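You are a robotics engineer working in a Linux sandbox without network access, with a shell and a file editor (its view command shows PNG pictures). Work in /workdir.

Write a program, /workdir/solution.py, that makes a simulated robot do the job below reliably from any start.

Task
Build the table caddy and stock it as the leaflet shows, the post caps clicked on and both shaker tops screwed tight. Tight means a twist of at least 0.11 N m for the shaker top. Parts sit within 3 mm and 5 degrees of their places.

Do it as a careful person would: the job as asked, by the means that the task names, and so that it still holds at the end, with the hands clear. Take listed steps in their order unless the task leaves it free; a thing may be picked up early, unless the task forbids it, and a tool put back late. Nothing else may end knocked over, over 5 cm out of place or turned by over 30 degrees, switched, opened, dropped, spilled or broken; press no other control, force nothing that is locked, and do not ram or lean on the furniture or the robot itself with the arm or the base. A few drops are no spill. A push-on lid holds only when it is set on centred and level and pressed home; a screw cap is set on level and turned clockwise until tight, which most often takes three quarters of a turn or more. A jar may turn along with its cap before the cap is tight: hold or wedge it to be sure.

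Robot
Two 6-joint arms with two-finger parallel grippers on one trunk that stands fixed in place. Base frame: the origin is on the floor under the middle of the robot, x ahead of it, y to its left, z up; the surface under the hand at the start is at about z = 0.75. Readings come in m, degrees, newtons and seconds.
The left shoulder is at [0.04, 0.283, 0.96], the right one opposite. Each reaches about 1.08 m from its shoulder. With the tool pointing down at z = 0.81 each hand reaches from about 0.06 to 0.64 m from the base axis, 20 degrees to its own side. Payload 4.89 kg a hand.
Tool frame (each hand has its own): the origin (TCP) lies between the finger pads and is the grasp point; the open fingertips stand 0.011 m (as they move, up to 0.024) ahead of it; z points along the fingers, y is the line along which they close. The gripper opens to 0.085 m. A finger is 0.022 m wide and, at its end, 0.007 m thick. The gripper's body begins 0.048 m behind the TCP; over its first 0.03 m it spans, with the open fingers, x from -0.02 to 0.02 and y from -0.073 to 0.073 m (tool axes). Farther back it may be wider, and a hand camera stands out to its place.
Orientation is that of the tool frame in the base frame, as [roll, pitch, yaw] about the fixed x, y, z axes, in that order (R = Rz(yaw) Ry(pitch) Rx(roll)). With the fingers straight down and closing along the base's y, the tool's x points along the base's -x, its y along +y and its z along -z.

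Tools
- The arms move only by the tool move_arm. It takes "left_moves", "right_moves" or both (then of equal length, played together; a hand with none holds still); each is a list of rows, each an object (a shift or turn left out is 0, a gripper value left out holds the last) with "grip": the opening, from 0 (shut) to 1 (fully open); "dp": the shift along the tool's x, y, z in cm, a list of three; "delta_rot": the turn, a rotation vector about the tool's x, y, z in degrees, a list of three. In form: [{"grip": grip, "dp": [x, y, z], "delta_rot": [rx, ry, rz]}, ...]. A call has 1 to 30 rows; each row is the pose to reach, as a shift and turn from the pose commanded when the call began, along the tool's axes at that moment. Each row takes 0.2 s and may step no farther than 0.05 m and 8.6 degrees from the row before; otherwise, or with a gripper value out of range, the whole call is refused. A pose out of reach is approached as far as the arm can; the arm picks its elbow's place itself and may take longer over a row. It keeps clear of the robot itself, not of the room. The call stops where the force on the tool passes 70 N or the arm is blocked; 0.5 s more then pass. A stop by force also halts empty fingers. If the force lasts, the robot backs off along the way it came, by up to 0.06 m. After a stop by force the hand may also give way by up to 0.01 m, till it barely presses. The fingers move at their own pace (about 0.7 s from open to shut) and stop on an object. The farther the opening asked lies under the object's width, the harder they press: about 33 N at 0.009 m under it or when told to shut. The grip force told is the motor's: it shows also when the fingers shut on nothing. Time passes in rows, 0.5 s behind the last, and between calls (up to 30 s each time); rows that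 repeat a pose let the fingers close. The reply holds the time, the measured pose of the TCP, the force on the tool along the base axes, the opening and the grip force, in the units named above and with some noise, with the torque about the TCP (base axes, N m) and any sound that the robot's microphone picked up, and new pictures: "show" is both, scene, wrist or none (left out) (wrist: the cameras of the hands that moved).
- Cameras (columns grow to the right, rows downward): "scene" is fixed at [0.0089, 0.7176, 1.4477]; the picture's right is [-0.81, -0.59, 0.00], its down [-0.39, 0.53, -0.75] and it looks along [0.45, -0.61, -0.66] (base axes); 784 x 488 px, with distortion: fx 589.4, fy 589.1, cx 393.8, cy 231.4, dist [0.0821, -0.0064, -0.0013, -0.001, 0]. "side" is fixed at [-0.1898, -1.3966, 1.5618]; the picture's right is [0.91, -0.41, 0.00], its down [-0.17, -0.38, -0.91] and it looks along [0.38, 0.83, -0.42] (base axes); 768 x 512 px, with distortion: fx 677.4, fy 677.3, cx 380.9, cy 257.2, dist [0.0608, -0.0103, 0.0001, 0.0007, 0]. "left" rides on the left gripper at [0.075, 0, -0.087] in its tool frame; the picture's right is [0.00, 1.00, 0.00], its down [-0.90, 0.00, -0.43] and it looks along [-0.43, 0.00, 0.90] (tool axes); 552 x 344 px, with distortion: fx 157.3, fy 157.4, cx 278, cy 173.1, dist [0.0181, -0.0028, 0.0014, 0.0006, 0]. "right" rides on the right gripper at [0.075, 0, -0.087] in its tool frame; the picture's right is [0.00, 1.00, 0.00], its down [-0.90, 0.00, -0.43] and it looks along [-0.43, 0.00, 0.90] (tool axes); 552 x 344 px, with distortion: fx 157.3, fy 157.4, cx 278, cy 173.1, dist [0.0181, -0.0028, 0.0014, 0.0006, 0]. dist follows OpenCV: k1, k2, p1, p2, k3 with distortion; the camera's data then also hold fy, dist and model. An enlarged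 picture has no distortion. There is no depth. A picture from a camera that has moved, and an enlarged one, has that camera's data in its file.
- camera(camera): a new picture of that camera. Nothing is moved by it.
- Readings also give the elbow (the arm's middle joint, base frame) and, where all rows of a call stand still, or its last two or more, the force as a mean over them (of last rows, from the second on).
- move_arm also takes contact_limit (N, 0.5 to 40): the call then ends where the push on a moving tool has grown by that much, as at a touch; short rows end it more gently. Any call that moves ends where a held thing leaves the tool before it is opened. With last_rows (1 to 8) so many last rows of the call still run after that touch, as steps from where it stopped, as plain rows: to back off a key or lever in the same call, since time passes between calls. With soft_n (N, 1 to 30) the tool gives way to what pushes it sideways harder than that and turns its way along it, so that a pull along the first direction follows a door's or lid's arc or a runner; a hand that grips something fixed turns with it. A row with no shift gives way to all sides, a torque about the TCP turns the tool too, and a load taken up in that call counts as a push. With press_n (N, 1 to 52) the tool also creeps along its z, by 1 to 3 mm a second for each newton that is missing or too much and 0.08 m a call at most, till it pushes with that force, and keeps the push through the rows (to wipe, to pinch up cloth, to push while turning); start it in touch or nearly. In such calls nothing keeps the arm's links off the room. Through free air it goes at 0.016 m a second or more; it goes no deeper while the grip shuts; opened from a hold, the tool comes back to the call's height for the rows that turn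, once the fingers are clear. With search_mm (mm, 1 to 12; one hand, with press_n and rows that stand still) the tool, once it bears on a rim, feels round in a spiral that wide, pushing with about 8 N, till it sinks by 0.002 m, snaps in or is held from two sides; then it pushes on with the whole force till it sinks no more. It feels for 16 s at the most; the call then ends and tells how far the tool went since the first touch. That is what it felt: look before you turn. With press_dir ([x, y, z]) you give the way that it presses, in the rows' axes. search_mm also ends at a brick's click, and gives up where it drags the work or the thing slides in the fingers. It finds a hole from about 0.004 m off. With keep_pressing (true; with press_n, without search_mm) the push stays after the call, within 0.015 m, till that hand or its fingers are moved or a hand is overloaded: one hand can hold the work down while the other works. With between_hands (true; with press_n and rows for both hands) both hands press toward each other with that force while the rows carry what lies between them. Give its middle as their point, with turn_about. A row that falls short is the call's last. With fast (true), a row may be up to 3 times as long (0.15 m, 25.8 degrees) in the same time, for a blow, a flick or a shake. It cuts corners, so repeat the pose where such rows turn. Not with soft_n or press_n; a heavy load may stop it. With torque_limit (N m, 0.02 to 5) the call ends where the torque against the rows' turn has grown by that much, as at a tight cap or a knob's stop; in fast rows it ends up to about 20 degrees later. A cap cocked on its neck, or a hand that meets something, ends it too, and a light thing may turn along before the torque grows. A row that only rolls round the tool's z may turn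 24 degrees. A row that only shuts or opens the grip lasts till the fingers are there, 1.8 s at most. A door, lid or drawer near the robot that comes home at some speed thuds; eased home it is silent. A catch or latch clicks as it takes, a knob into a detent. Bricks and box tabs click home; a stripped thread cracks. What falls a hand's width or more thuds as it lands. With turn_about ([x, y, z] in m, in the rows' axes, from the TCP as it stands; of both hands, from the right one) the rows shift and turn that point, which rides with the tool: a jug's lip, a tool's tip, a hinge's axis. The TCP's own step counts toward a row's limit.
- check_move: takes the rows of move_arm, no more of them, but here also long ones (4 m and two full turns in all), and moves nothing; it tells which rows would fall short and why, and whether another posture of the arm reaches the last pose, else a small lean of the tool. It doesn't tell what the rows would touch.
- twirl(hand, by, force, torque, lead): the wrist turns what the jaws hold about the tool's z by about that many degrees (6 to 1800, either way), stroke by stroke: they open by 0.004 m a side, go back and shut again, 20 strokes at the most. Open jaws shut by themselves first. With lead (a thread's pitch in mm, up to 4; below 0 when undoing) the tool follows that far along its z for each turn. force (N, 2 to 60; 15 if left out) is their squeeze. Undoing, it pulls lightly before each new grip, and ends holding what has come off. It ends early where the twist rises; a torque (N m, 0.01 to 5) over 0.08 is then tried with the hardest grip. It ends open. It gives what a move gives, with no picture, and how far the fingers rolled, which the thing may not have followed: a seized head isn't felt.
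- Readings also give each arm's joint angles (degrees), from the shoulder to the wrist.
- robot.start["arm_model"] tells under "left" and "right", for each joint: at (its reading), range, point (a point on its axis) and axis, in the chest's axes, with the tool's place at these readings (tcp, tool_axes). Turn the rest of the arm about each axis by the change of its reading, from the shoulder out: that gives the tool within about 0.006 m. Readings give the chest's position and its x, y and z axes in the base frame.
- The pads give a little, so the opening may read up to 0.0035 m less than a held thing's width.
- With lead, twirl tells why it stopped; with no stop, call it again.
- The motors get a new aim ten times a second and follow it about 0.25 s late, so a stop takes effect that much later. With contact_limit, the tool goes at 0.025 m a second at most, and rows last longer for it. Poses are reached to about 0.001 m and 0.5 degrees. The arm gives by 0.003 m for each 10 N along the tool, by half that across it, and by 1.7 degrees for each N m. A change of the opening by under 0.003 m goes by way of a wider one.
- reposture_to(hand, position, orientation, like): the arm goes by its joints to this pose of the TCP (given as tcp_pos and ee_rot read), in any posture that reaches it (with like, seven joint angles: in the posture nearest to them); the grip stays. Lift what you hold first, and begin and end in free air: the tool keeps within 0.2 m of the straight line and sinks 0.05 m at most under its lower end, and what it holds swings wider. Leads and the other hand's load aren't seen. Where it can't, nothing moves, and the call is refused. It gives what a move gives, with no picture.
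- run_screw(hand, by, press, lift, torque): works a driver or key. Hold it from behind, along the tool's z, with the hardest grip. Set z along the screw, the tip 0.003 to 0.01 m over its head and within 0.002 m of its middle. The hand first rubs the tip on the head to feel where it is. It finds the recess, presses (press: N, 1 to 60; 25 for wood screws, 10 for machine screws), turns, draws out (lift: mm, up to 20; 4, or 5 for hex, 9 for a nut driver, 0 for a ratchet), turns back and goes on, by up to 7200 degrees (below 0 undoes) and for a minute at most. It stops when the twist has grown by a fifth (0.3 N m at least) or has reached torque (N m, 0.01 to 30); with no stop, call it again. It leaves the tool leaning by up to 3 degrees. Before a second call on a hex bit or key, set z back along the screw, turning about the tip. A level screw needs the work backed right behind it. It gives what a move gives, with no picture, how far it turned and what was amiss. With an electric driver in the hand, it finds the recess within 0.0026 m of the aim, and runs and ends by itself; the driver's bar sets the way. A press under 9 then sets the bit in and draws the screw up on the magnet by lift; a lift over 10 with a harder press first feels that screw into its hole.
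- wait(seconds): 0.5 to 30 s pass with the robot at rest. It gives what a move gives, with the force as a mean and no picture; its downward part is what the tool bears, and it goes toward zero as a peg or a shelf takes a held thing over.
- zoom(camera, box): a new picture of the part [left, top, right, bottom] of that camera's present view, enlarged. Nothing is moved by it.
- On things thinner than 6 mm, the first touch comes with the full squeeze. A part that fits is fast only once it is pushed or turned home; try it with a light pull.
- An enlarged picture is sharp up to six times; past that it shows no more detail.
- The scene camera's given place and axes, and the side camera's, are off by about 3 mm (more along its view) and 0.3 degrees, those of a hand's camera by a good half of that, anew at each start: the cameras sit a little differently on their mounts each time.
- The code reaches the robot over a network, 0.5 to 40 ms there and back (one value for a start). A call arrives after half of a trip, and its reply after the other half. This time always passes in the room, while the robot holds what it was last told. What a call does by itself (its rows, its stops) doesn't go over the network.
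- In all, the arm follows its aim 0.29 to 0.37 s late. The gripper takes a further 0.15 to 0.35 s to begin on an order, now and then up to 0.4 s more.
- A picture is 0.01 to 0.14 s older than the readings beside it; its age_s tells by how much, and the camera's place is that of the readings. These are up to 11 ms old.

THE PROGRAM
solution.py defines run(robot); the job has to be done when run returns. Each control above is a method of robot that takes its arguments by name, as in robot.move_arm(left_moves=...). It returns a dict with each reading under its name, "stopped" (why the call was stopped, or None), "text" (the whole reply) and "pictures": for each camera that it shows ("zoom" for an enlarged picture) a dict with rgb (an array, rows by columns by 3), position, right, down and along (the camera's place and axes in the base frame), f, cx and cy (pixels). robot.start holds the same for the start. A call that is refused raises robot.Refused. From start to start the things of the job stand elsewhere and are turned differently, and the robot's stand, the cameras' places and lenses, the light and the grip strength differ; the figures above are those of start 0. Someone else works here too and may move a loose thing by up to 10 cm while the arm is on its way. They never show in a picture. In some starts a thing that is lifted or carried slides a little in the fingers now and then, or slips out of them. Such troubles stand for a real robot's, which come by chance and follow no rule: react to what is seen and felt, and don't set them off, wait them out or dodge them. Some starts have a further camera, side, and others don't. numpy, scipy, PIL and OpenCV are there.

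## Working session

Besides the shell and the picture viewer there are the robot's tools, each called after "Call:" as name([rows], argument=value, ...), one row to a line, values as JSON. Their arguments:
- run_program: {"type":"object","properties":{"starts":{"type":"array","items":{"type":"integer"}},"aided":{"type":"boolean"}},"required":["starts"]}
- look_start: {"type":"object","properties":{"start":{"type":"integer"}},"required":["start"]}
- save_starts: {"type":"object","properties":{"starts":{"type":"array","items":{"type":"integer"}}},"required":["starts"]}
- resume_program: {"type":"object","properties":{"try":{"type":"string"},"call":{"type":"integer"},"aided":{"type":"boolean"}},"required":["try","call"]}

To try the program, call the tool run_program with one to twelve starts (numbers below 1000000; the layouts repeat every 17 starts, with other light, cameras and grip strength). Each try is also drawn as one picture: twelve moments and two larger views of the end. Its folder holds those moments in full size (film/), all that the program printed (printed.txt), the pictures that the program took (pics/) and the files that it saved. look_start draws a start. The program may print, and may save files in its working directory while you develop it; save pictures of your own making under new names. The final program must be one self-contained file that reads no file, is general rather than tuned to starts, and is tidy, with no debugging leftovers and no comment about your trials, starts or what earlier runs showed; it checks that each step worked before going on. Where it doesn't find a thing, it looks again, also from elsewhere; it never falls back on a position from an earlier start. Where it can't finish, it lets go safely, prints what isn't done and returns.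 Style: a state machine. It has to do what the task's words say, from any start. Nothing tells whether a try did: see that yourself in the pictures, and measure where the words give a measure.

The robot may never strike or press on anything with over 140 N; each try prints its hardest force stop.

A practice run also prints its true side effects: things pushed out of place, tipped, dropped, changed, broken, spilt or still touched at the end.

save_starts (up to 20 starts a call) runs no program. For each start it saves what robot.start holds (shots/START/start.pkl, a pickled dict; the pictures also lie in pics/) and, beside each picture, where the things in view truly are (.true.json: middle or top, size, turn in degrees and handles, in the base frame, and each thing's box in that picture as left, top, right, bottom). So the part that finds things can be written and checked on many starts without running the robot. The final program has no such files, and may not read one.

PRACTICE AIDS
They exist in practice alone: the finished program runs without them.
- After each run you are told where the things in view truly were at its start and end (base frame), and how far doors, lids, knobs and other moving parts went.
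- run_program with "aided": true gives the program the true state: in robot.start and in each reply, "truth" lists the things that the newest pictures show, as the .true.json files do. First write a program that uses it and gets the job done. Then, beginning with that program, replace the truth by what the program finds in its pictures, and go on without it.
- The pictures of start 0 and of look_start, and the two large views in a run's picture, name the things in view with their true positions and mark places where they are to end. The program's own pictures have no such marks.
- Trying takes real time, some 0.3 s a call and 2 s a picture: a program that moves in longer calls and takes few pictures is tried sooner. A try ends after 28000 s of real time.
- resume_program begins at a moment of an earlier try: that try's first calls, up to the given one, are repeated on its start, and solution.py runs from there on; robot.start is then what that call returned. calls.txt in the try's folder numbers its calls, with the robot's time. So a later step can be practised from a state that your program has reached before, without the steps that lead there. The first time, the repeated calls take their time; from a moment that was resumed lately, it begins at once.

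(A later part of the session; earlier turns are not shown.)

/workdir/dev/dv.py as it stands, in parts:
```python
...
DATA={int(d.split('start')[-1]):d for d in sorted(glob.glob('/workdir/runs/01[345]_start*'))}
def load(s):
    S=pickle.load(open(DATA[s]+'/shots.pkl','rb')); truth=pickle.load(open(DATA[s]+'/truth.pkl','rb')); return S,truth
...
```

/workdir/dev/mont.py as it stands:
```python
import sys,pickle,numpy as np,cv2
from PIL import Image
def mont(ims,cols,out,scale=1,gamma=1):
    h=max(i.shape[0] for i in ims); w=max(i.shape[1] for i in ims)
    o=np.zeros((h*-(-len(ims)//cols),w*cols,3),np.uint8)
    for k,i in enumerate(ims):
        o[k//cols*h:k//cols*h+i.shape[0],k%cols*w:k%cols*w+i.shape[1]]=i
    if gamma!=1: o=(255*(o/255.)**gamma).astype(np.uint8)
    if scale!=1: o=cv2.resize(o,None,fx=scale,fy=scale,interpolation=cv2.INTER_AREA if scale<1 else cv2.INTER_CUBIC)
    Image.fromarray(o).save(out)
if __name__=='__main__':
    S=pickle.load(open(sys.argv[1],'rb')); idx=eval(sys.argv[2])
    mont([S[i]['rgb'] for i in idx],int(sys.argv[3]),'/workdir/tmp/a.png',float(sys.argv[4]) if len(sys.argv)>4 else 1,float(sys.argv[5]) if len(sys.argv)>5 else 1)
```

View /workdir/start0/pics/000_scene.png

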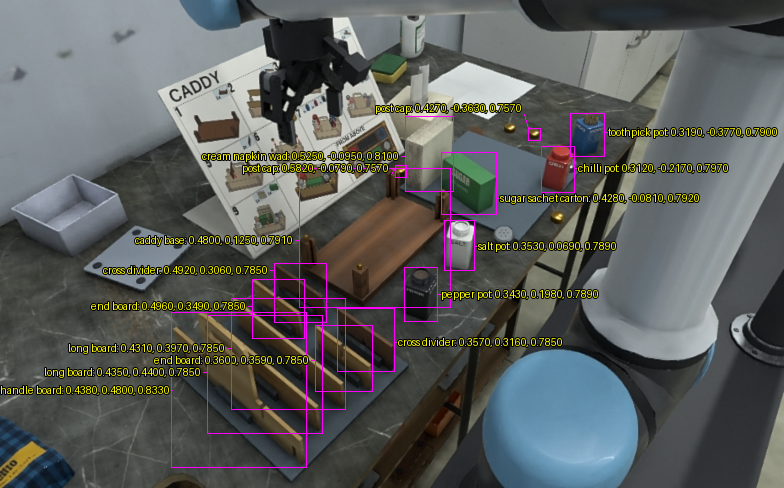

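```bash
cd /workdir; ls runs/00[2-7]_start0 runs/00[2-7]_start0/pics | head -120; cat dev/m_plan.py dev/rect.py
```

```text
runs/002_start0:
calls.txt
film
film.png
pics
printed.txt
solution.py

runs/002_start0/pics:
000_left.json
000_left.png
000_right.json
000_right.png
000_scene.json
000_scene.png
000_side.json
000_side.png
001_zoom.json
001_zoom.png
002_zoom.json
002_zoom.png
003_zoom.json
003_zoom.png
004_zoom.json
004_zoom.png
005_zoom.json
005_zoom.png
006_zoom.json
006_zoom.png
007_zoom.json
007_zoom.png
010_left.json
010_left.png
011_zoom.json
011_zoom.png
012_zoom.json
012_zoom.png

runs/003_start0:
calls.txt
film
film.png
pics
printed.txt
solution.py

runs/003_start0/pics:
000_left.json
000_left.png
000_right.json
000_right.png
000_scene.json
000_scene.png
000_side.json
000_side.png
003_left.json
003_left.png
004_zoom.json
004_zoom.png
005_zoom.json
005_zoom.png
006_zoom.json
006_zoom.png
007_zoom.json
007_zoom.png
008_zoom.json
008_zoom.png
009_zoom.json
009_zoom.png
010_zoom.json
010_zoom.png
011_zoom.json
011_zoom.png
012_zoom.json
012_zoom.png
013_zoom.json
013_zoom.png
014_zoom.json
014_zoom.png
015_zoom.json
015_zoom.png
016_zoom.json
016_zoom.png

runs/004_start0:
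calls.txt
film
film.png
leaf.png
pics
printed.txt
solution.py

runs/004_start0/pics:
000_left.json
000_left.png
000_right.json
000_right.png
000_scene.json
000_scene.png
000_side.json
000_side.png
003_zoom.json
003_zoom.png
004_zoom.json
004_zoom.png
005_zoom.json
005_zoom.png
006_zoom.json
006_zoom.png
007_zoom.json
007_zoom.png
008_zoom.json
008_zoom.png
009_zoom.json
009_zoom.png
010_zoom.json
010_zoom.png
011_zoom.json
011_zoom.png
import numpy as np,cv2
from PIL import Image
im=np.array(Image.open('runs/004_start0/leaf.png'))[1041:,552:1104]
k=6
src=np.float32([[654-552,1148-1041],[1005-552,1159-1041],[666-552,1335-1041],[1035-552,1349.5-1041]])
dst=np.float32([[-114,-54.5],[114,-54.5],[-114,54.5],[114,54.5]])
H=cv2.getPerspectiveTransform(src,(dst+np.float32([135,75]))*k)
o=cv2.warpPerspective(im,H,(270*k,150*k),flags=cv2.INTER_CUBIC)
o=(255*(o/180.).clip(0,1)**0.7).astype(np.uint8); ov=o.copy()
for x in range(-130,131,10): cv2.line(ov,((x+135)*k,0),((x+135)*k,900),(0,255,255),1); cv2.putText(o,str(x),((x+135)*k-12,12),0,0.4,(255,0,255),1)
for y in range(-70,71,10): cv2.line(ov,(0,(y+75)*k),(1620,(y+75)*k),(0,255,255),1); cv2.putText(o,str(y),(0,(y+75)*k+4),0,0.4,(255,0,255),1)
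Image.fromarray(cv2.addWeighted(o,.75,ov,.25,0)).save('tmp/a.png')
import numpy as np,cv2
def proj(s,P):
    R=np.array([s['right'],s['down'],s['along']]); q=(P-s['position'])@R.T
    return np.stack([s['f']*q[...,0]/q[...,2]+s['cx'],s['f']*q[...,1]/q[...,2]+s['cy']],-1)
def rect(s,o,ex,ey,xr,yr,ppm=4,grid=10,gamma=0.6,pr=proj):
    xs=np.arange(xr[0]*ppm,xr[1]*ppm)/ppm; ys=np.arange(yr[0]*ppm,yr[1]*ppm)/ppm
    P=np.array(o)+xs[None,:,None]*np.array(ex)/1000+ys[:,None,None]*np.array(ey)/1000
    uv=pr(s,P).astype(np.float32)
    im=cv2.remap(s['rgb'],uv[...,0],uv[...,1],cv2.INTER_CUBIC)
    im=(255*(im/255.)**gamma).astype(np.uint8)
    if grid:
        ov=im.copy()
        for x in range(-(-xr[0]//grid)*grid,xr[1],grid): cv2.line(ov,((x-xr[0])*ppm,0),((x-xr[0])*ppm,im.shape[0]),(255,0,0) if x==0 else (0,255,255),1)
        for y in range(-(-yr[0]//grid)*grid,yr[1],grid): cv2.line(ov,(0,(y-yr[0])*ppm),(im.shape[1],(y-yr[0])*ppm),(255,0,0) if y==0 else (0,255,255),1)
        im=cv2.addWeighted(im,0.7,ov,0.3,0)
        for x in range(-(-xr[0]//grid)*grid,xr[1],grid):
            if x%(2*grid)==0: cv2.putText(im,str(x),((x-xr[0])*ppm-8,12),0,0.4,(255,0,255),1)
        for y in range(-(-yr[0]//grid)*grid,yr[1],grid): cv2.putText(im,str(y),(0,(y-yr[0])*ppm+4),0,0.4,(255,0,255),1)
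    return im
```

View /workdir/runs/004_start0/leaf.png

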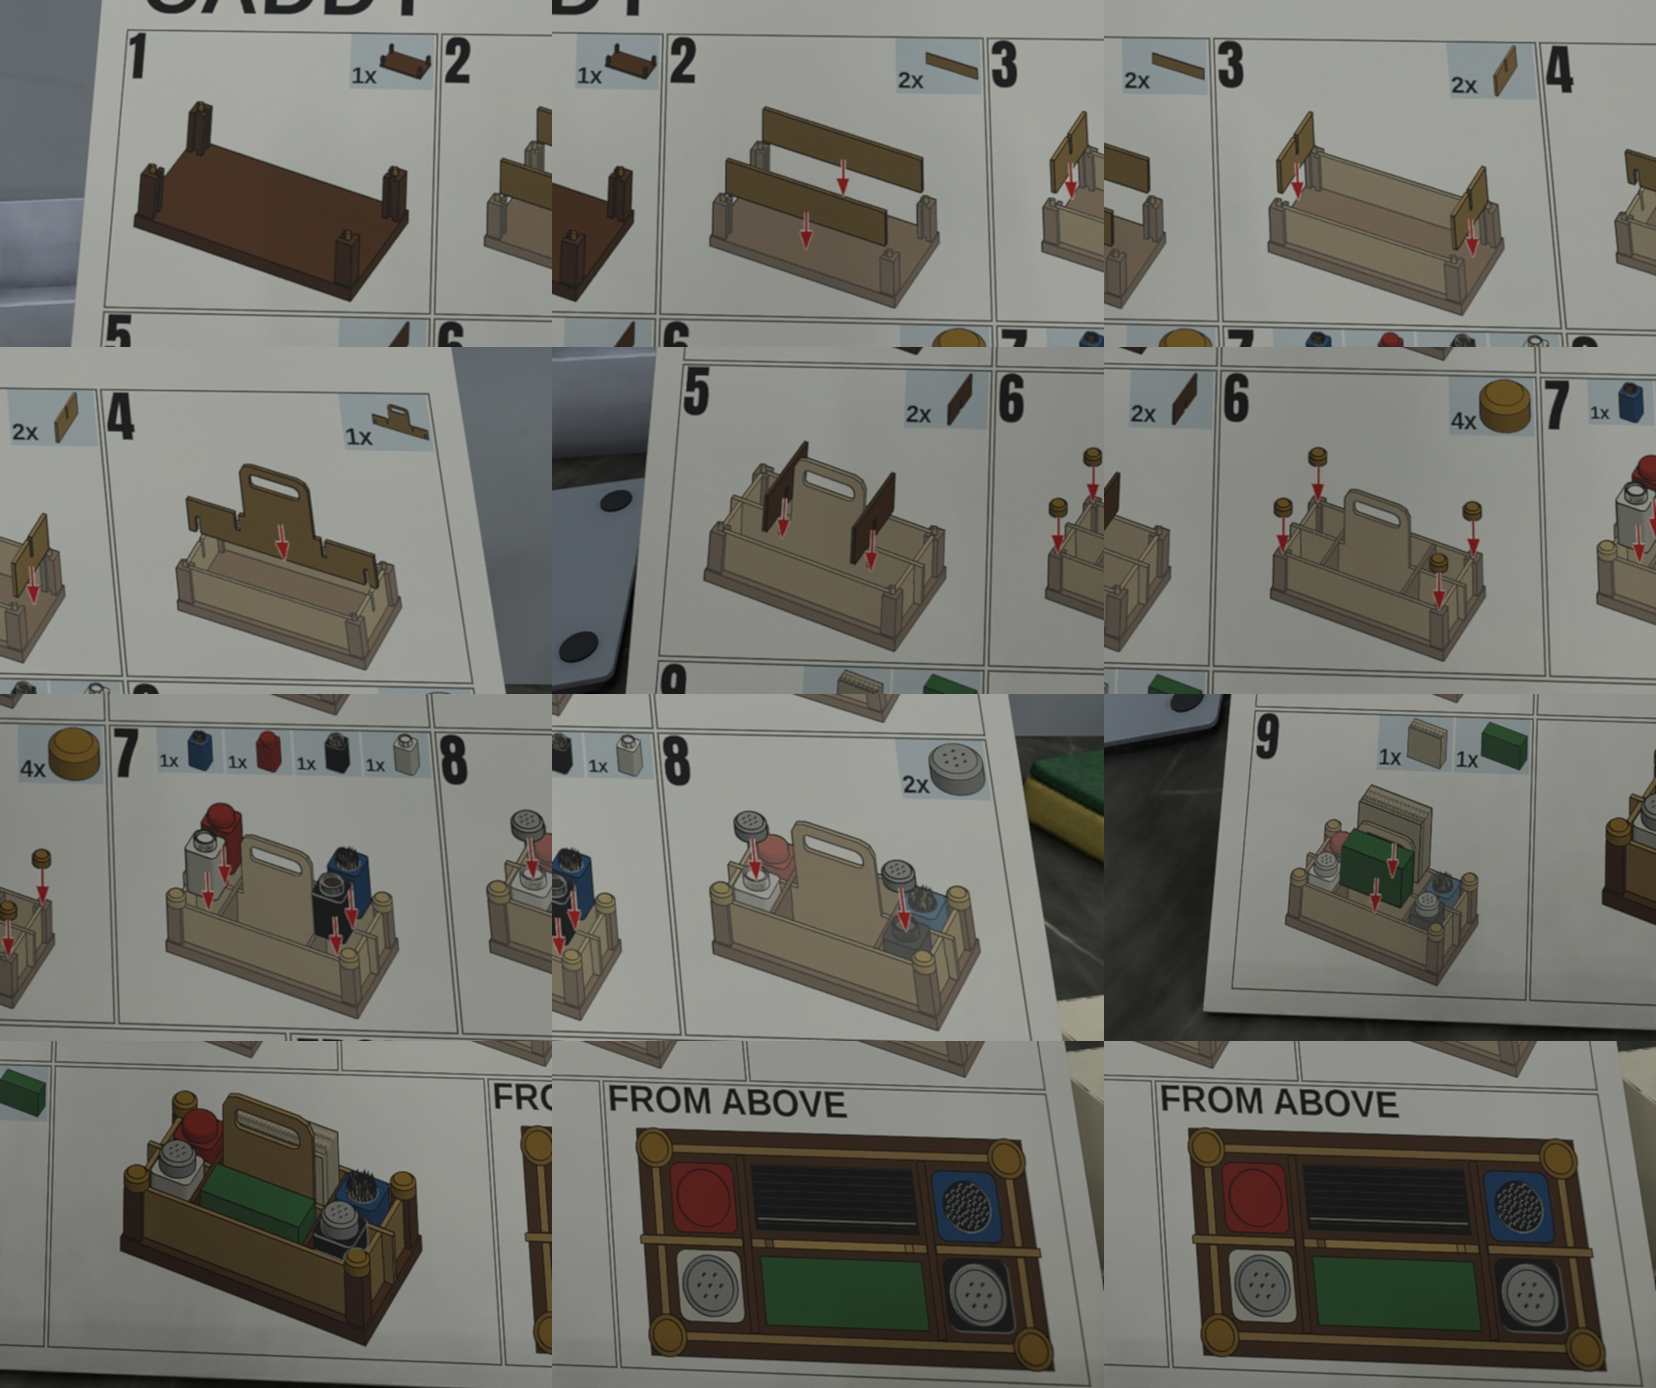

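```bash
cd /workdir; python3 - <<'E'
import sys; sys.path.insert(0,'dev')
from dv import *
for s in sorted(DATA,key=lambda s:s%17):
    t=pickle.load(open(DATA[s]+'/truth.pkl','rb')); print(s%17,np.round(t[0]['centre'][:2],2),t[0]['yaw'],end=' | ')
E
echo; grep -h -A8 "post cap" runs/02[0-3]*/printed.txt | head -50; grep -h "shut" runs/01[89]*/printed.txt | head -5; grep -h -B3 -A2 "snap" runs/02*/log.txt | head -24
```

```text
0 [0.48 0.12] -90.0 | 1 [ 0.39 -0.01] 13.0 | 2 [0.59 0.18] -94.0 | 3 [0.49 0.1 ] -90.0 | 4 [0.61 0.08] 90.0 | 5 [0.53 0.12] 15.0 | 6 [0.49 0.14] -41.0 | 7 [0.52 0.09] 4.0 | 8 [0.52 0.18] -90.0 | 9 [0.44 0.12] -89.0 | 10 [ 0.51 -0.01] 58.0 | 11 [0.55 0.15] -91.0 | 12 [0.53 0.1 ] 0.0 | 13 [0.63 0.11] -100.0 | 14 [0.63 0.13] -97.0 | 15 [0.54 0.08] -94.0 | 16 [0.47 0.14] 92.0 | 
post cap 772.1
 study post cap d=(0.15 1.35 -3.79) r=(2.84 -0.84 9.82) 0.77 (581.4 -79.0 751.3) yaw -88.43 tilt 0.03
 down True d=(1.75 1.38 -1.83) r=(-0.18 0.02 0.37) F=[ 0.4 -0.2 -0.3] M=[-0.05 -0.03 -0.01] w=37.8
 shut d=(1.38 1.59 -6.53) r=(-0.28 -0.08 0.37) F=[-3.2 -0.9 10.4] M=[0.01 0.06 0.03] w=0.0
 up F=[-0.1 -0.8 -0.1] M=[-0.01 -0.02 -0.03] w=0.0
 inhand  d=(0.36 -0.04 1.24) r=(0.00 0.00 0.00) ang 1.7 0.17 32 [0.69 0.18 1.4 ]
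 touch True d=(0.60 -0.28 0.99) r=(-0.10 -0.08 -0.09) F=[0.  0.  0.7] M=[0.01 0.02 0.  ] w=0.0 
 press 5 d=(0.64 -0.50 4.59) r=(-0.10 -0.18 -0.09) F=[-1.2 -1.6  3.8] M=[-0.04  0.03 -0.02] w=0.0 
 press 10 d=(0.64 -0.50 4.69) r=(-0.10 -0.18 -0.09) F=[-1.3 -2.9  9.4] M=[-0.06  0.06  0.02] w=0.0 
 press 15 d=(0.67 -0.40 4.69) r=(-0.20 -0.18 -0.09) F=[-1.7 -2.9 14.8] M=[-0.06  0.05  0.01] w=0.0 
--
 CHECK post cap d=(-1.79 -1.77 -2.72) r=(1.12 -1.95 0.62) 0.18
post cap 826.2
 study post cap d=(0.03 -0.55 -1.11) r=(-0.39 1.60 2.60) 0.87 (426.4 -362.8 750.3) yaw 25.95 tilt 0.53
 down True d=(-0.20 -0.19 -0.04) r=(-0.00 -0.20 -0.15) F=[ 0.  -0.8 -0.2] M=[-0.02 -0.04 -0.02] w=37.7
 shut d=(0.56 -0.38 -0.14) r=(-0.00 -0.20 -0.15) F=[0.2 0.5 0.1] M=[-0.01 -0.04 -0.02] w=24.0
 up F=[ 0.3 -0.5 -0.5] M=[0.   0.02 0.01] w=24.0
 inhand  d=(-0.71 -0.39 0.39) r=(0.00 0.00 0.00) ang 0.8 0.64 54 [0.12 0.04 0.19]
 touch False d=(0.54 0.31 -6.35) r=(-0.09 0.02 -0.14) F=[ 0.2  1.2 -1.2] M=[ 0.01  0.03 -0.02] w=24.0 stopped in row 30 (right hand): the force on the tool changed by as much as was asked; the commanded pose now lies on the row's line, as far along as the tool got
 press 5 d=(0.85 -0.08 -5.75) r=(-0.09 0.22 -0.14) F=[-3.7  1.1  4. ] M=[0.04 0.12 0.04] w=24.0 
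 press 10 d=(0.81 0.14 -1.85) r=(-0.29 0.02 -0.14) F=[-4.4  0.9 10.5] M=[-0.01  0.1   0.  ] w=24.0 
 press 15 d=(0.68 0.07 -1.05) r=(-0.29 -0.08 -0.04) F=[-3.3 -3.4 14.8] M=[-0.02  0.03 -0.01] w=24.0 heard: snap
--
 CHECK post cap d=(-0.21 0.55 0.57) r=(-0.76 0.30 0.04) 0.53
post cap 874.7
 study post cap d=(1.08 -1.42 -1.01) r=(-1.09 -4.53 -27.58) 0.85 (480.3 -353.4 750.0) yaw 20.09 tilt 0.30
 down True d=(-0.52 -0.01 -0.50) r=(-0.01 0.05 0.09) F=[-0.7  0.3 -0.1] M=[ 0.03 -0.03  0.02] w=38.1
 shut d=(-0.52 -0.01 -0.40) r=(-0.01 0.05 0.09) F=[-0.7  0.   0.5] M=[ 0.01  0.01 -0.01] w=23.6
 up F=[ 0.2  0.9 -0.1] M=[ 0.01  0.01 -0.01] w=23.6
 inhand  d=(-0.01 -0.13 -0.25) r=(0.00 0.00 0.00) ang 0.8 0.66 55 [0.11 0.04 0.18]
 touch False d=(0.11 0.05 -2.17) r=(0.01 0.13 -0.12) F=[-0.7  0.4 -0.3] M=[ 0.01 -0.01  0.01] w=23.6 stopped in row 3 (right hand): the force on the tool changed by as much as was asked; the commanded pose now lies on the row's line, as far along as the tool got
 push False d=(-0.16 0.29 -0.87) r=(0.01 0.13 -0.02) F=[-0.1  0.4  1.1] M=[ 0.   -0.01 -0.02] w=23.6 heard: snap | stopped in row 8 (right hand): the force on the tool changed by as much as was asked; the commanded pose now lies on the row's line, as far along as the tool got
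 pull True d=(-0.16 0.29 -0.87) r=(0.11 0.13 -0.02) F=[ 0.4 -0.1  0.4] M=[-0.03 -0.01 -0.03] w=23.6 
 open F=[ 0.5 -0.7 -0.6] M=[ 0.01 -0.01  0.03] w=27.8
--
 CHECK post cap d=(-0.02 0.10 0.71) r=(-0.12 0.54 -0.23) 0.80
post cap 914.2
 study post cap d=(0.15 -0.64 -3.07) r=(1.14 -0.86 -0.32) 0.86 (263.8 -129.3 749.7) yaw 56.51 tilt 0.41
 down True d=(-0.29 -0.41 0.21) r=(-0.03 0.14 -0.09) F=[-0.2 -0.5 -0.3] M=[ 0.   -0.02 -0.03] w=38.0
 shut d=(-0.29 -0.41 0.21) r=(-0.03 0.14 -0.09) F=[-0.5 -0.6  0. ] M=[-0.02  0.02  0.  ] w=23.6
 up F=[-0.2  0.2 -0.9] M=[ 0.01  0.   -0.01] w=23.6
 inhand  d=(0.03 -0.49 -0.31) r=(0.00 0.00 0.00) ang 0.6 0.65 55 [0.1  0.06 0.18]
 touch False d=(0.98 -0.81 -5.01) r=(0.03 0.02 0.08) F=[-0.5  0.5 -1.1] M=[0.01 0.01 0.02] w=23.6 stopped in row 9 (right hand): the force on the tool changed by as much as was asked; the commanded pose now lies on the row's line, as far along as the tool got
 push True d=(-0.12 0.08 0.09) r=(-0.17 -0.08 0.18) F=[-5.4 -0.5 18.3] M=[-0.05  0.13 -0.01] w=23.6 heard: snap
 pull True d=(-0.12 0.08 0.29) r=(-0.17 -0.08 0.18) F=[-5.4 -1.3 15.7] M=[-0.02  0.13 -0.03] w=23.6 
 open F=[0.2 0.3 0.7] M=[0.   0.01 0.01] w=28.4
--
 CHECK post cap d=(0.13 -0.00 0.04) r=(-0.41 -0.03 -4.59) 0.60
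CHECKPOINT caps 725
chilli pot 958.3
```

```bash
cd /workdir; python3 - <<'E'
import sys; sys.path.insert(0,'dev')
from mont import *
mont([np.array(Image.open(f'tmp/cl{k}.png')) for k in (0,1,2,3,6,10,11,14,16)],3,'tmp/a.png',1.5)
E
```

```text
(no output)
```

View /workdir/tmp/a.png

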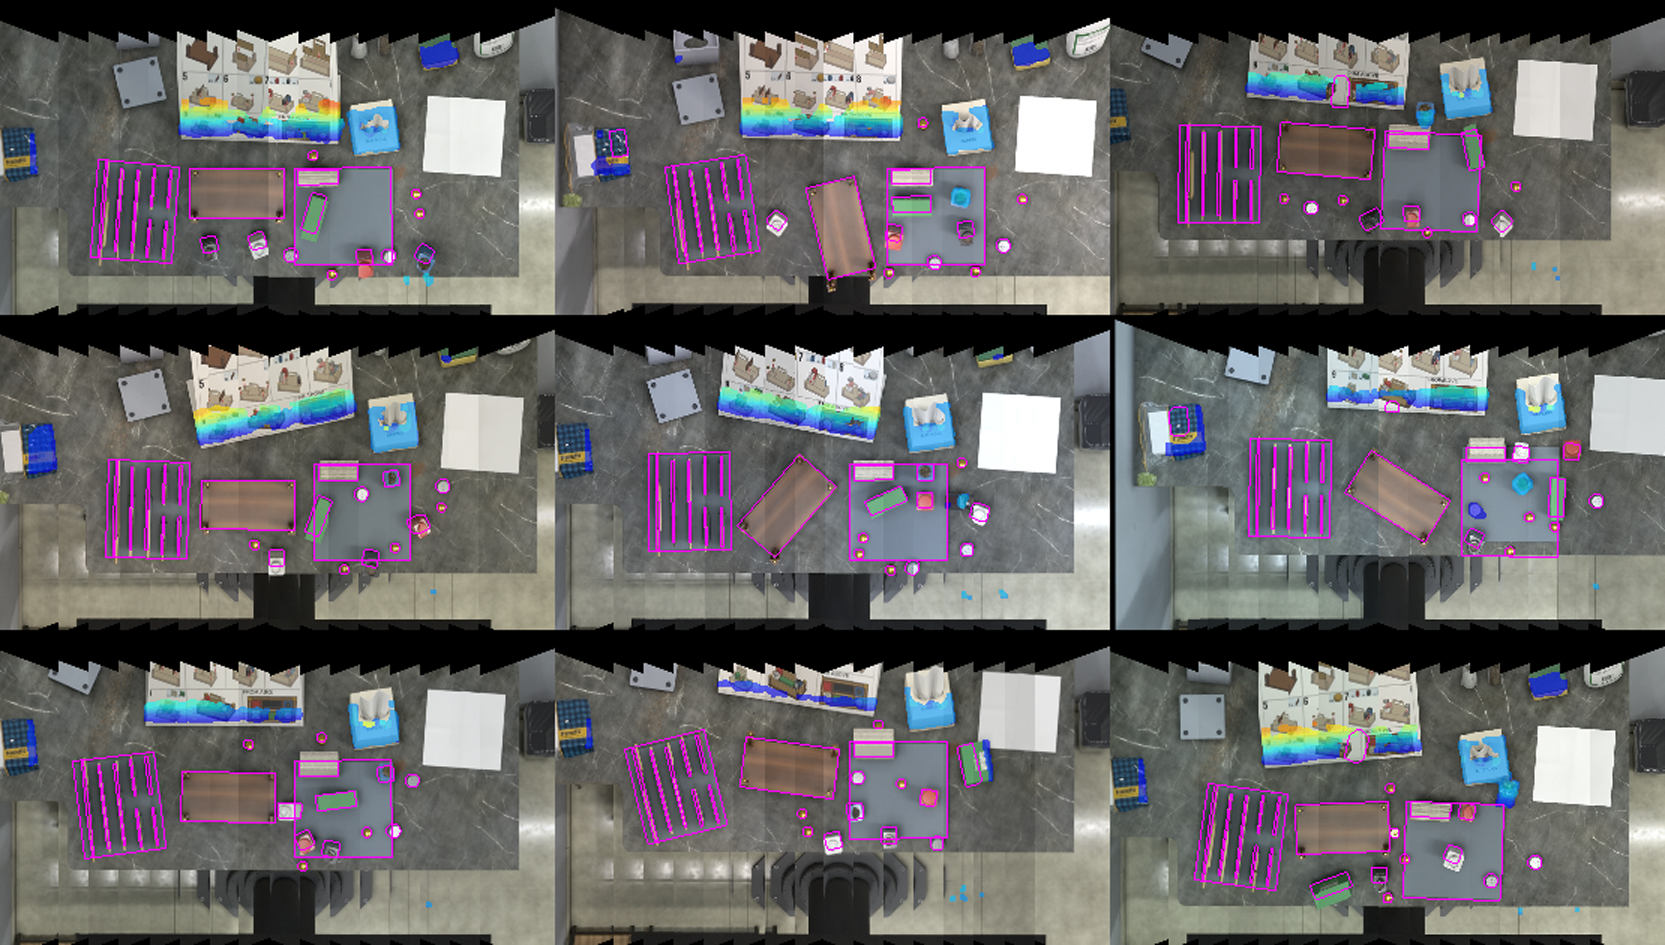

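```bash
cd /workdir; cat dev/x14.py; for r in 030 031 032; do echo "## $r"; cut -c1-200 runs/${r}_start0/printed.txt | tail -32; done
```

```text
def potyaw(b,a,pot,base,p):
    V=[b.peek(a,at(pot.pose,Z*.06),.04)]; P=pose(base.pose[:3,:3],p.pose[:3,3]*[1,1,0]+[0,0,.768]); best=max((fit(SALT.shape,P@spin(Z,y),V,freedom((.5,.5,.5),(.01,.01,5)),[s for s in b.world.shapes(pot)],(8,5,3)) for y in range(-32,12,8)),key=lambda f:f.support)
    f=max((fit(TOP.shape,moved(p.pose,Z*z*MM),V,freedom((2,.2,2),(.2,1,.2),a.tcp),(),(12,8,5,3,3)) for z in (-3,0,3)),key=lambda f:f.support); p.pose=f.pose; p.held=inv(a.tcp)@p.pose
    print('   pot',desc(inv(base.pose)@best.pose)[:30],'%.2f'%best.support,'top',desc(inv(base.pose)@f.pose)[:20],'%.2f'%f.support)
def inhand(b,a,p,tag=''):
    v=b.peek(a,p.middle,p.kind.shape.reach+.006); T=a.tcp@p.held
    f=fit(p.kind.shape,T,[v],freedom((2,.2,2),(.2,3,.2),a.tcp),(),(16,10,6,4,3)); print(' inhand',tag,rel(a.tcp@shift(*at(p.held,p.kind.shape.middle)),a.tcp@shift(*at(inv(a.tcp)@f.pose,p.kind.shape.middle))),'ang %.1f'%angle_between(T,f.pose),'%.2f'%f.support)
    p.held=inv(a.tcp)@f.pose; p.pose=f.pose
def run(robot):
    b,S=restore(robot,'turned'); a,p,g,pot,G=[S[k] for k in 'a p g pot G'.split()]; L=b.link; W=b.world; base=W.parts[0]; a.doubt=.5; l,r=b.arms
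    a.grip(g.width+.007); H=pose(G[:3,:3],G[:3,3]*[1,1,0]+at(p.pose@g.tool,(0,0,0))*Z); a.follow(H); a.grip(0); p.held=inv(a.tcp)@p.pose
    A=moved(H,-Z*8*MM); a.follow(A)
    for i in range(1,12):
        a.play([A@spin(Z,2*i)]*8); print(' more',2*i,'%.1f %.2f %.1f'%(a.force[2],a.moment[2],a.width*1e3),said(L)[:30])
        if a.moment[2]>.24: break
    a.follow(pose(a.aim[:3,:3],H[:3,3])); potyaw(b,a,pot,base,p); a.follow(a.aim@spin(Z,-8)); potyaw(b,a,pot,base,p)
    letgo(b,a,p,g,p.pose); ckpt('packs',b)
    for k,S0 in STEPS[7]:
        S=base.pose@S0; p=[p for p in W.parts if p.kind is k and not p.placed][0]; print(k.name,L.readings['clock'])
        a,g=take(b,p,S,[r,l]); inhand(b,a,p); G=over(b,a,p,g,S); inhand(b,a,p); G=over(b,a,p,g,S)
        ok=b.ease(a,G,3); print(' touch',ok,rel(G,a.tcp),fm(a))
        if (a.tcp-G)[2,3]>.005: return
        letgo(b,a,p,g,S); p.pose=check(b,a,p,base); print(' in base',desc(inv(base.pose)@p.pose))
## 030
[0.08 0.04 0.07 0.07 0.08 0.08]
   pot (-85.0 -27.1 18.6) yaw -31.06  0.65 top (-85.2 -27.2 85.1) y 0.71
 turn 0 0 d=(1.71 -0.59 -3.45) r F=[-1.2 -0.9  4.6] M=[0.05 0.03 0.15] w=34.9 
 turn 0 1 d=(1.51 -0.59 -3.25) r F=[ 0.6 -2.4  5.3] M=[-0.01  0.01  0.19] w=34.9 
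 turn 0 2 d=(2.21 -0.30 -2.55) r F=[ 0.7 -0.7  3.4] M=[ 0.04 -0.01  0.08] w=33.9 
 turn 0 3 d=(2.41 -0.50 -2.15) r F=[-0.8 -0.6  3.9] M=[0.03 0.   0.36] w=34.6 
   pot (-85.4 -27.6 19.0) yaw -35.17  0.73 top (-85.1 -27.3 84.2) y 0.70
CHECKPOINT tight 967
## 031
 touch False d=(-0.79 -0.15 -11.05) r=(-0.09 0.33 0.02) F=[-0.4 -0.7 -0.1] M=[-0.02 -0.02 -0.03] w=33.8 stopped in row 8 (left hand): 
 press d=(-0.49 -0.06 -6.75) r=(-0.19 0.43 0.02) F=[-2.   0.3  4.9] M=[0.09 0.1  0.02] w=33.8 
   pot (-85.8 -24.9 18.5) yaw -0.40 t 0.63 top (-86.0 -24.8 89.3) y 0.80
 turn 0 True 5.5 d=(0.12 0.33 -6.35) r=(0.07 -0.68 59.92 F=[-0.7 -1.8  6.5] M=[0.03 0.06 0.05] w=33.8 
   pot (-86.2 -25.1 17.9) yaw -0.35 t 0.73 top (-86.0 -25.0 88.9) y 0.80
 turn 1 True 10.8 d=(-0.39 0.04 -4.95) r=(-0.16 -0.08 59.62 F=[-0.8  2.7 13.5] M=[0.06 0.01 0.04] w=33.8 
   pot (-85.7 -25.3 17.7) yaw -0.87 t 0.74 top (-85.5 -25.2 88.2) y 0.80
 turn 2 True 9.4 d=(-0.20 -0.96 -6.05) r=(0.00 -0.35 60.12 F=[-0.6 -1.9  9.9] M=[ 0.01  0.04 -0.03] w=33.5 
   pot (-86.3 -25.0 18.8) yaw -8.65 t 0.63 top (-86.8 -26.2 88.5) y 0.75
 turn 3 True 11.0 d=(0.01 -0.36 -7.75) r=(0.30 0.18 60.02 F=[-1.8  0.2 10.3] M=[-0.01  0.08  0.02] w=33.7 
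   pot (-87.5 -26.8 19.0) yaw -1.70 t 0.73 top (-87.3 -26.6 88.1) y 0.74
 turn 4 True 13.9 d=(-0.29 -0.26 -6.25) r=(-0.12 0.06 60.02 F=[-4.2  1.4 15.5] M=[0.02 0.13 0.03] w=33.7 
   pot (-87.1 -25.8 18.0) yaw -2.88 t 0.73 top (-86.9 -25.5 87.1) y 0.77
 turn 5 True 12.0 d=(-0.28 0.04 -3.95) r=(0.08 -0.07 60.02 F=[-3.1  2.4 14.6] M=[0.   0.13 0.02] w=33.7 
   pot (-87.1 -25.8 17.7) yaw -2.97 t 0.75 top (-86.8 -25.7 86.7) y 0.76
 turn 6 True 10.5 d=(-0.59 -0.36 -4.15) r=(0.22 -0.11 60.02 F=[-0.8 -0.6  8. ] M=[-0.05  0.12 -0.02] w=33.9 
   pot (-87.3 -25.9 18.0) yaw -4.15 t 0.70 top (-87.1 -25.9 86.7) y 0.78
 turn 7 True 12.6 d=(-0.68 0.74 -3.95) r=(0.03 0.02 59.92 F=[-1.6  1.5 10.5] M=[-0.02  0.12  0.  ] w=33.5 
   pot (-87.1 -25.1 18.1) yaw -5.13 t 0.70 top (-86.9 -25.0 86.4) y 0.77
 turn 8 True 13.2 d=(-0.78 0.15 -4.85) r=(0.03 0.02 60.02 F=[ 0.3  2.7 11.5] M=[0.11 0.03 0.02] w=33.5 
   pot (-86.0 -26.9 18.7) yaw -5.46 t 0.70 top (-85.5 -26.7 86.2) y 0.78
 turn 9 True 17.8 d=(-0.49 -0.46 -2.05) r=(0.35 0.09 60.02 F=[-4.7 -0.7 16.6] M=[0.03 0.14 0.02] w=33.5 
   pot (-85.7 -22.7 18.3) yaw -30.36  0.59 top (-86.6 -25.1 85.2) y 0.74
 turn 10 True 14.0 d=(-0.19 -0.26 -3.55) r=(-0.19 -0.22 59.82 F=[ 2.  -1.6 10.8] M=[-0.06  0.11  0.02] w=33.7 
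   pot (-86.8 -25.5 18.6) yaw -6.93 t 0.74 top (-86.6 -25.2 85.9) y 0.76
 turn 11 False 18.8 d=(-0.48 0.14 -2.75) r=(-0.07 -0.03 57.72 F=[-0.2  0.3  1.6] M=[-0.01  0.06 -0.02] w=34.4 stopped in row 20 (left hand):
   pot (-86.5 -25.3 18.0) yaw -6.59 t 0.76 top (-86.1 -25.0 84.5) y 0.73
CHECKPOINT turned 950
## 032
 more 2 18.3 0.02 33.9 
 more 4 17.2 0.14 33.9 
 more 6 15.1 0.08 33.9 
 more 8 16.1 0.05 33.9 
 more 10 15.0 0.07 33.9 
 more 12 14.9 0.07 33.9 
 more 14 16.4 0.12 33.9 
 more 16 14.7 0.06 33.9 
 more 18 13.6 0.11 33.9 
 more 20 8.2 0.11 33.9 
 more 22 12.4 0.08 33.9 
   pot (-86.2 -26.6 20.0) yaw -21.10  0.73 top (-86.1 -26.6 86.1) y 0.71
   pot (-85.8 -25.3 19.1) yaw -13.05  0.67 top (-85.9 -25.7 86.0) y 0.69
 open F=[-0.1  0.4  0.1] M=[-0.01  0.   -0.05] w=39.3
CHECKPOINT packs 972
sugar carton 1354.9
 study sugar carton d=(2.15 -2.36 -2.35) r=(-2.11 -1.31 -0.23) 0.75 (428.1 -80.9 757.7) yaw -16.42 tilt 0.11
Traceback (most recent call last):
  File "solution.py", line 1333, in run
    a,g=take(b,p,S,[r,l]); inhand(b,a,p); G=over(b,a,p,g,S); inhand(b,a,p); G=over(b,a,p,g,S)
        ~~~~^^^^^^^^^^^^^
  File "solution.py", line 1282, in take
    W=b.world; V=study(b,arms[0],p); pl=b.plan(p,S,arms); a=pl.arm; G=pl.tool
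                                                            ^^^^^^
AttributeError: 'NoneType' object has no attribute 'arm'
```

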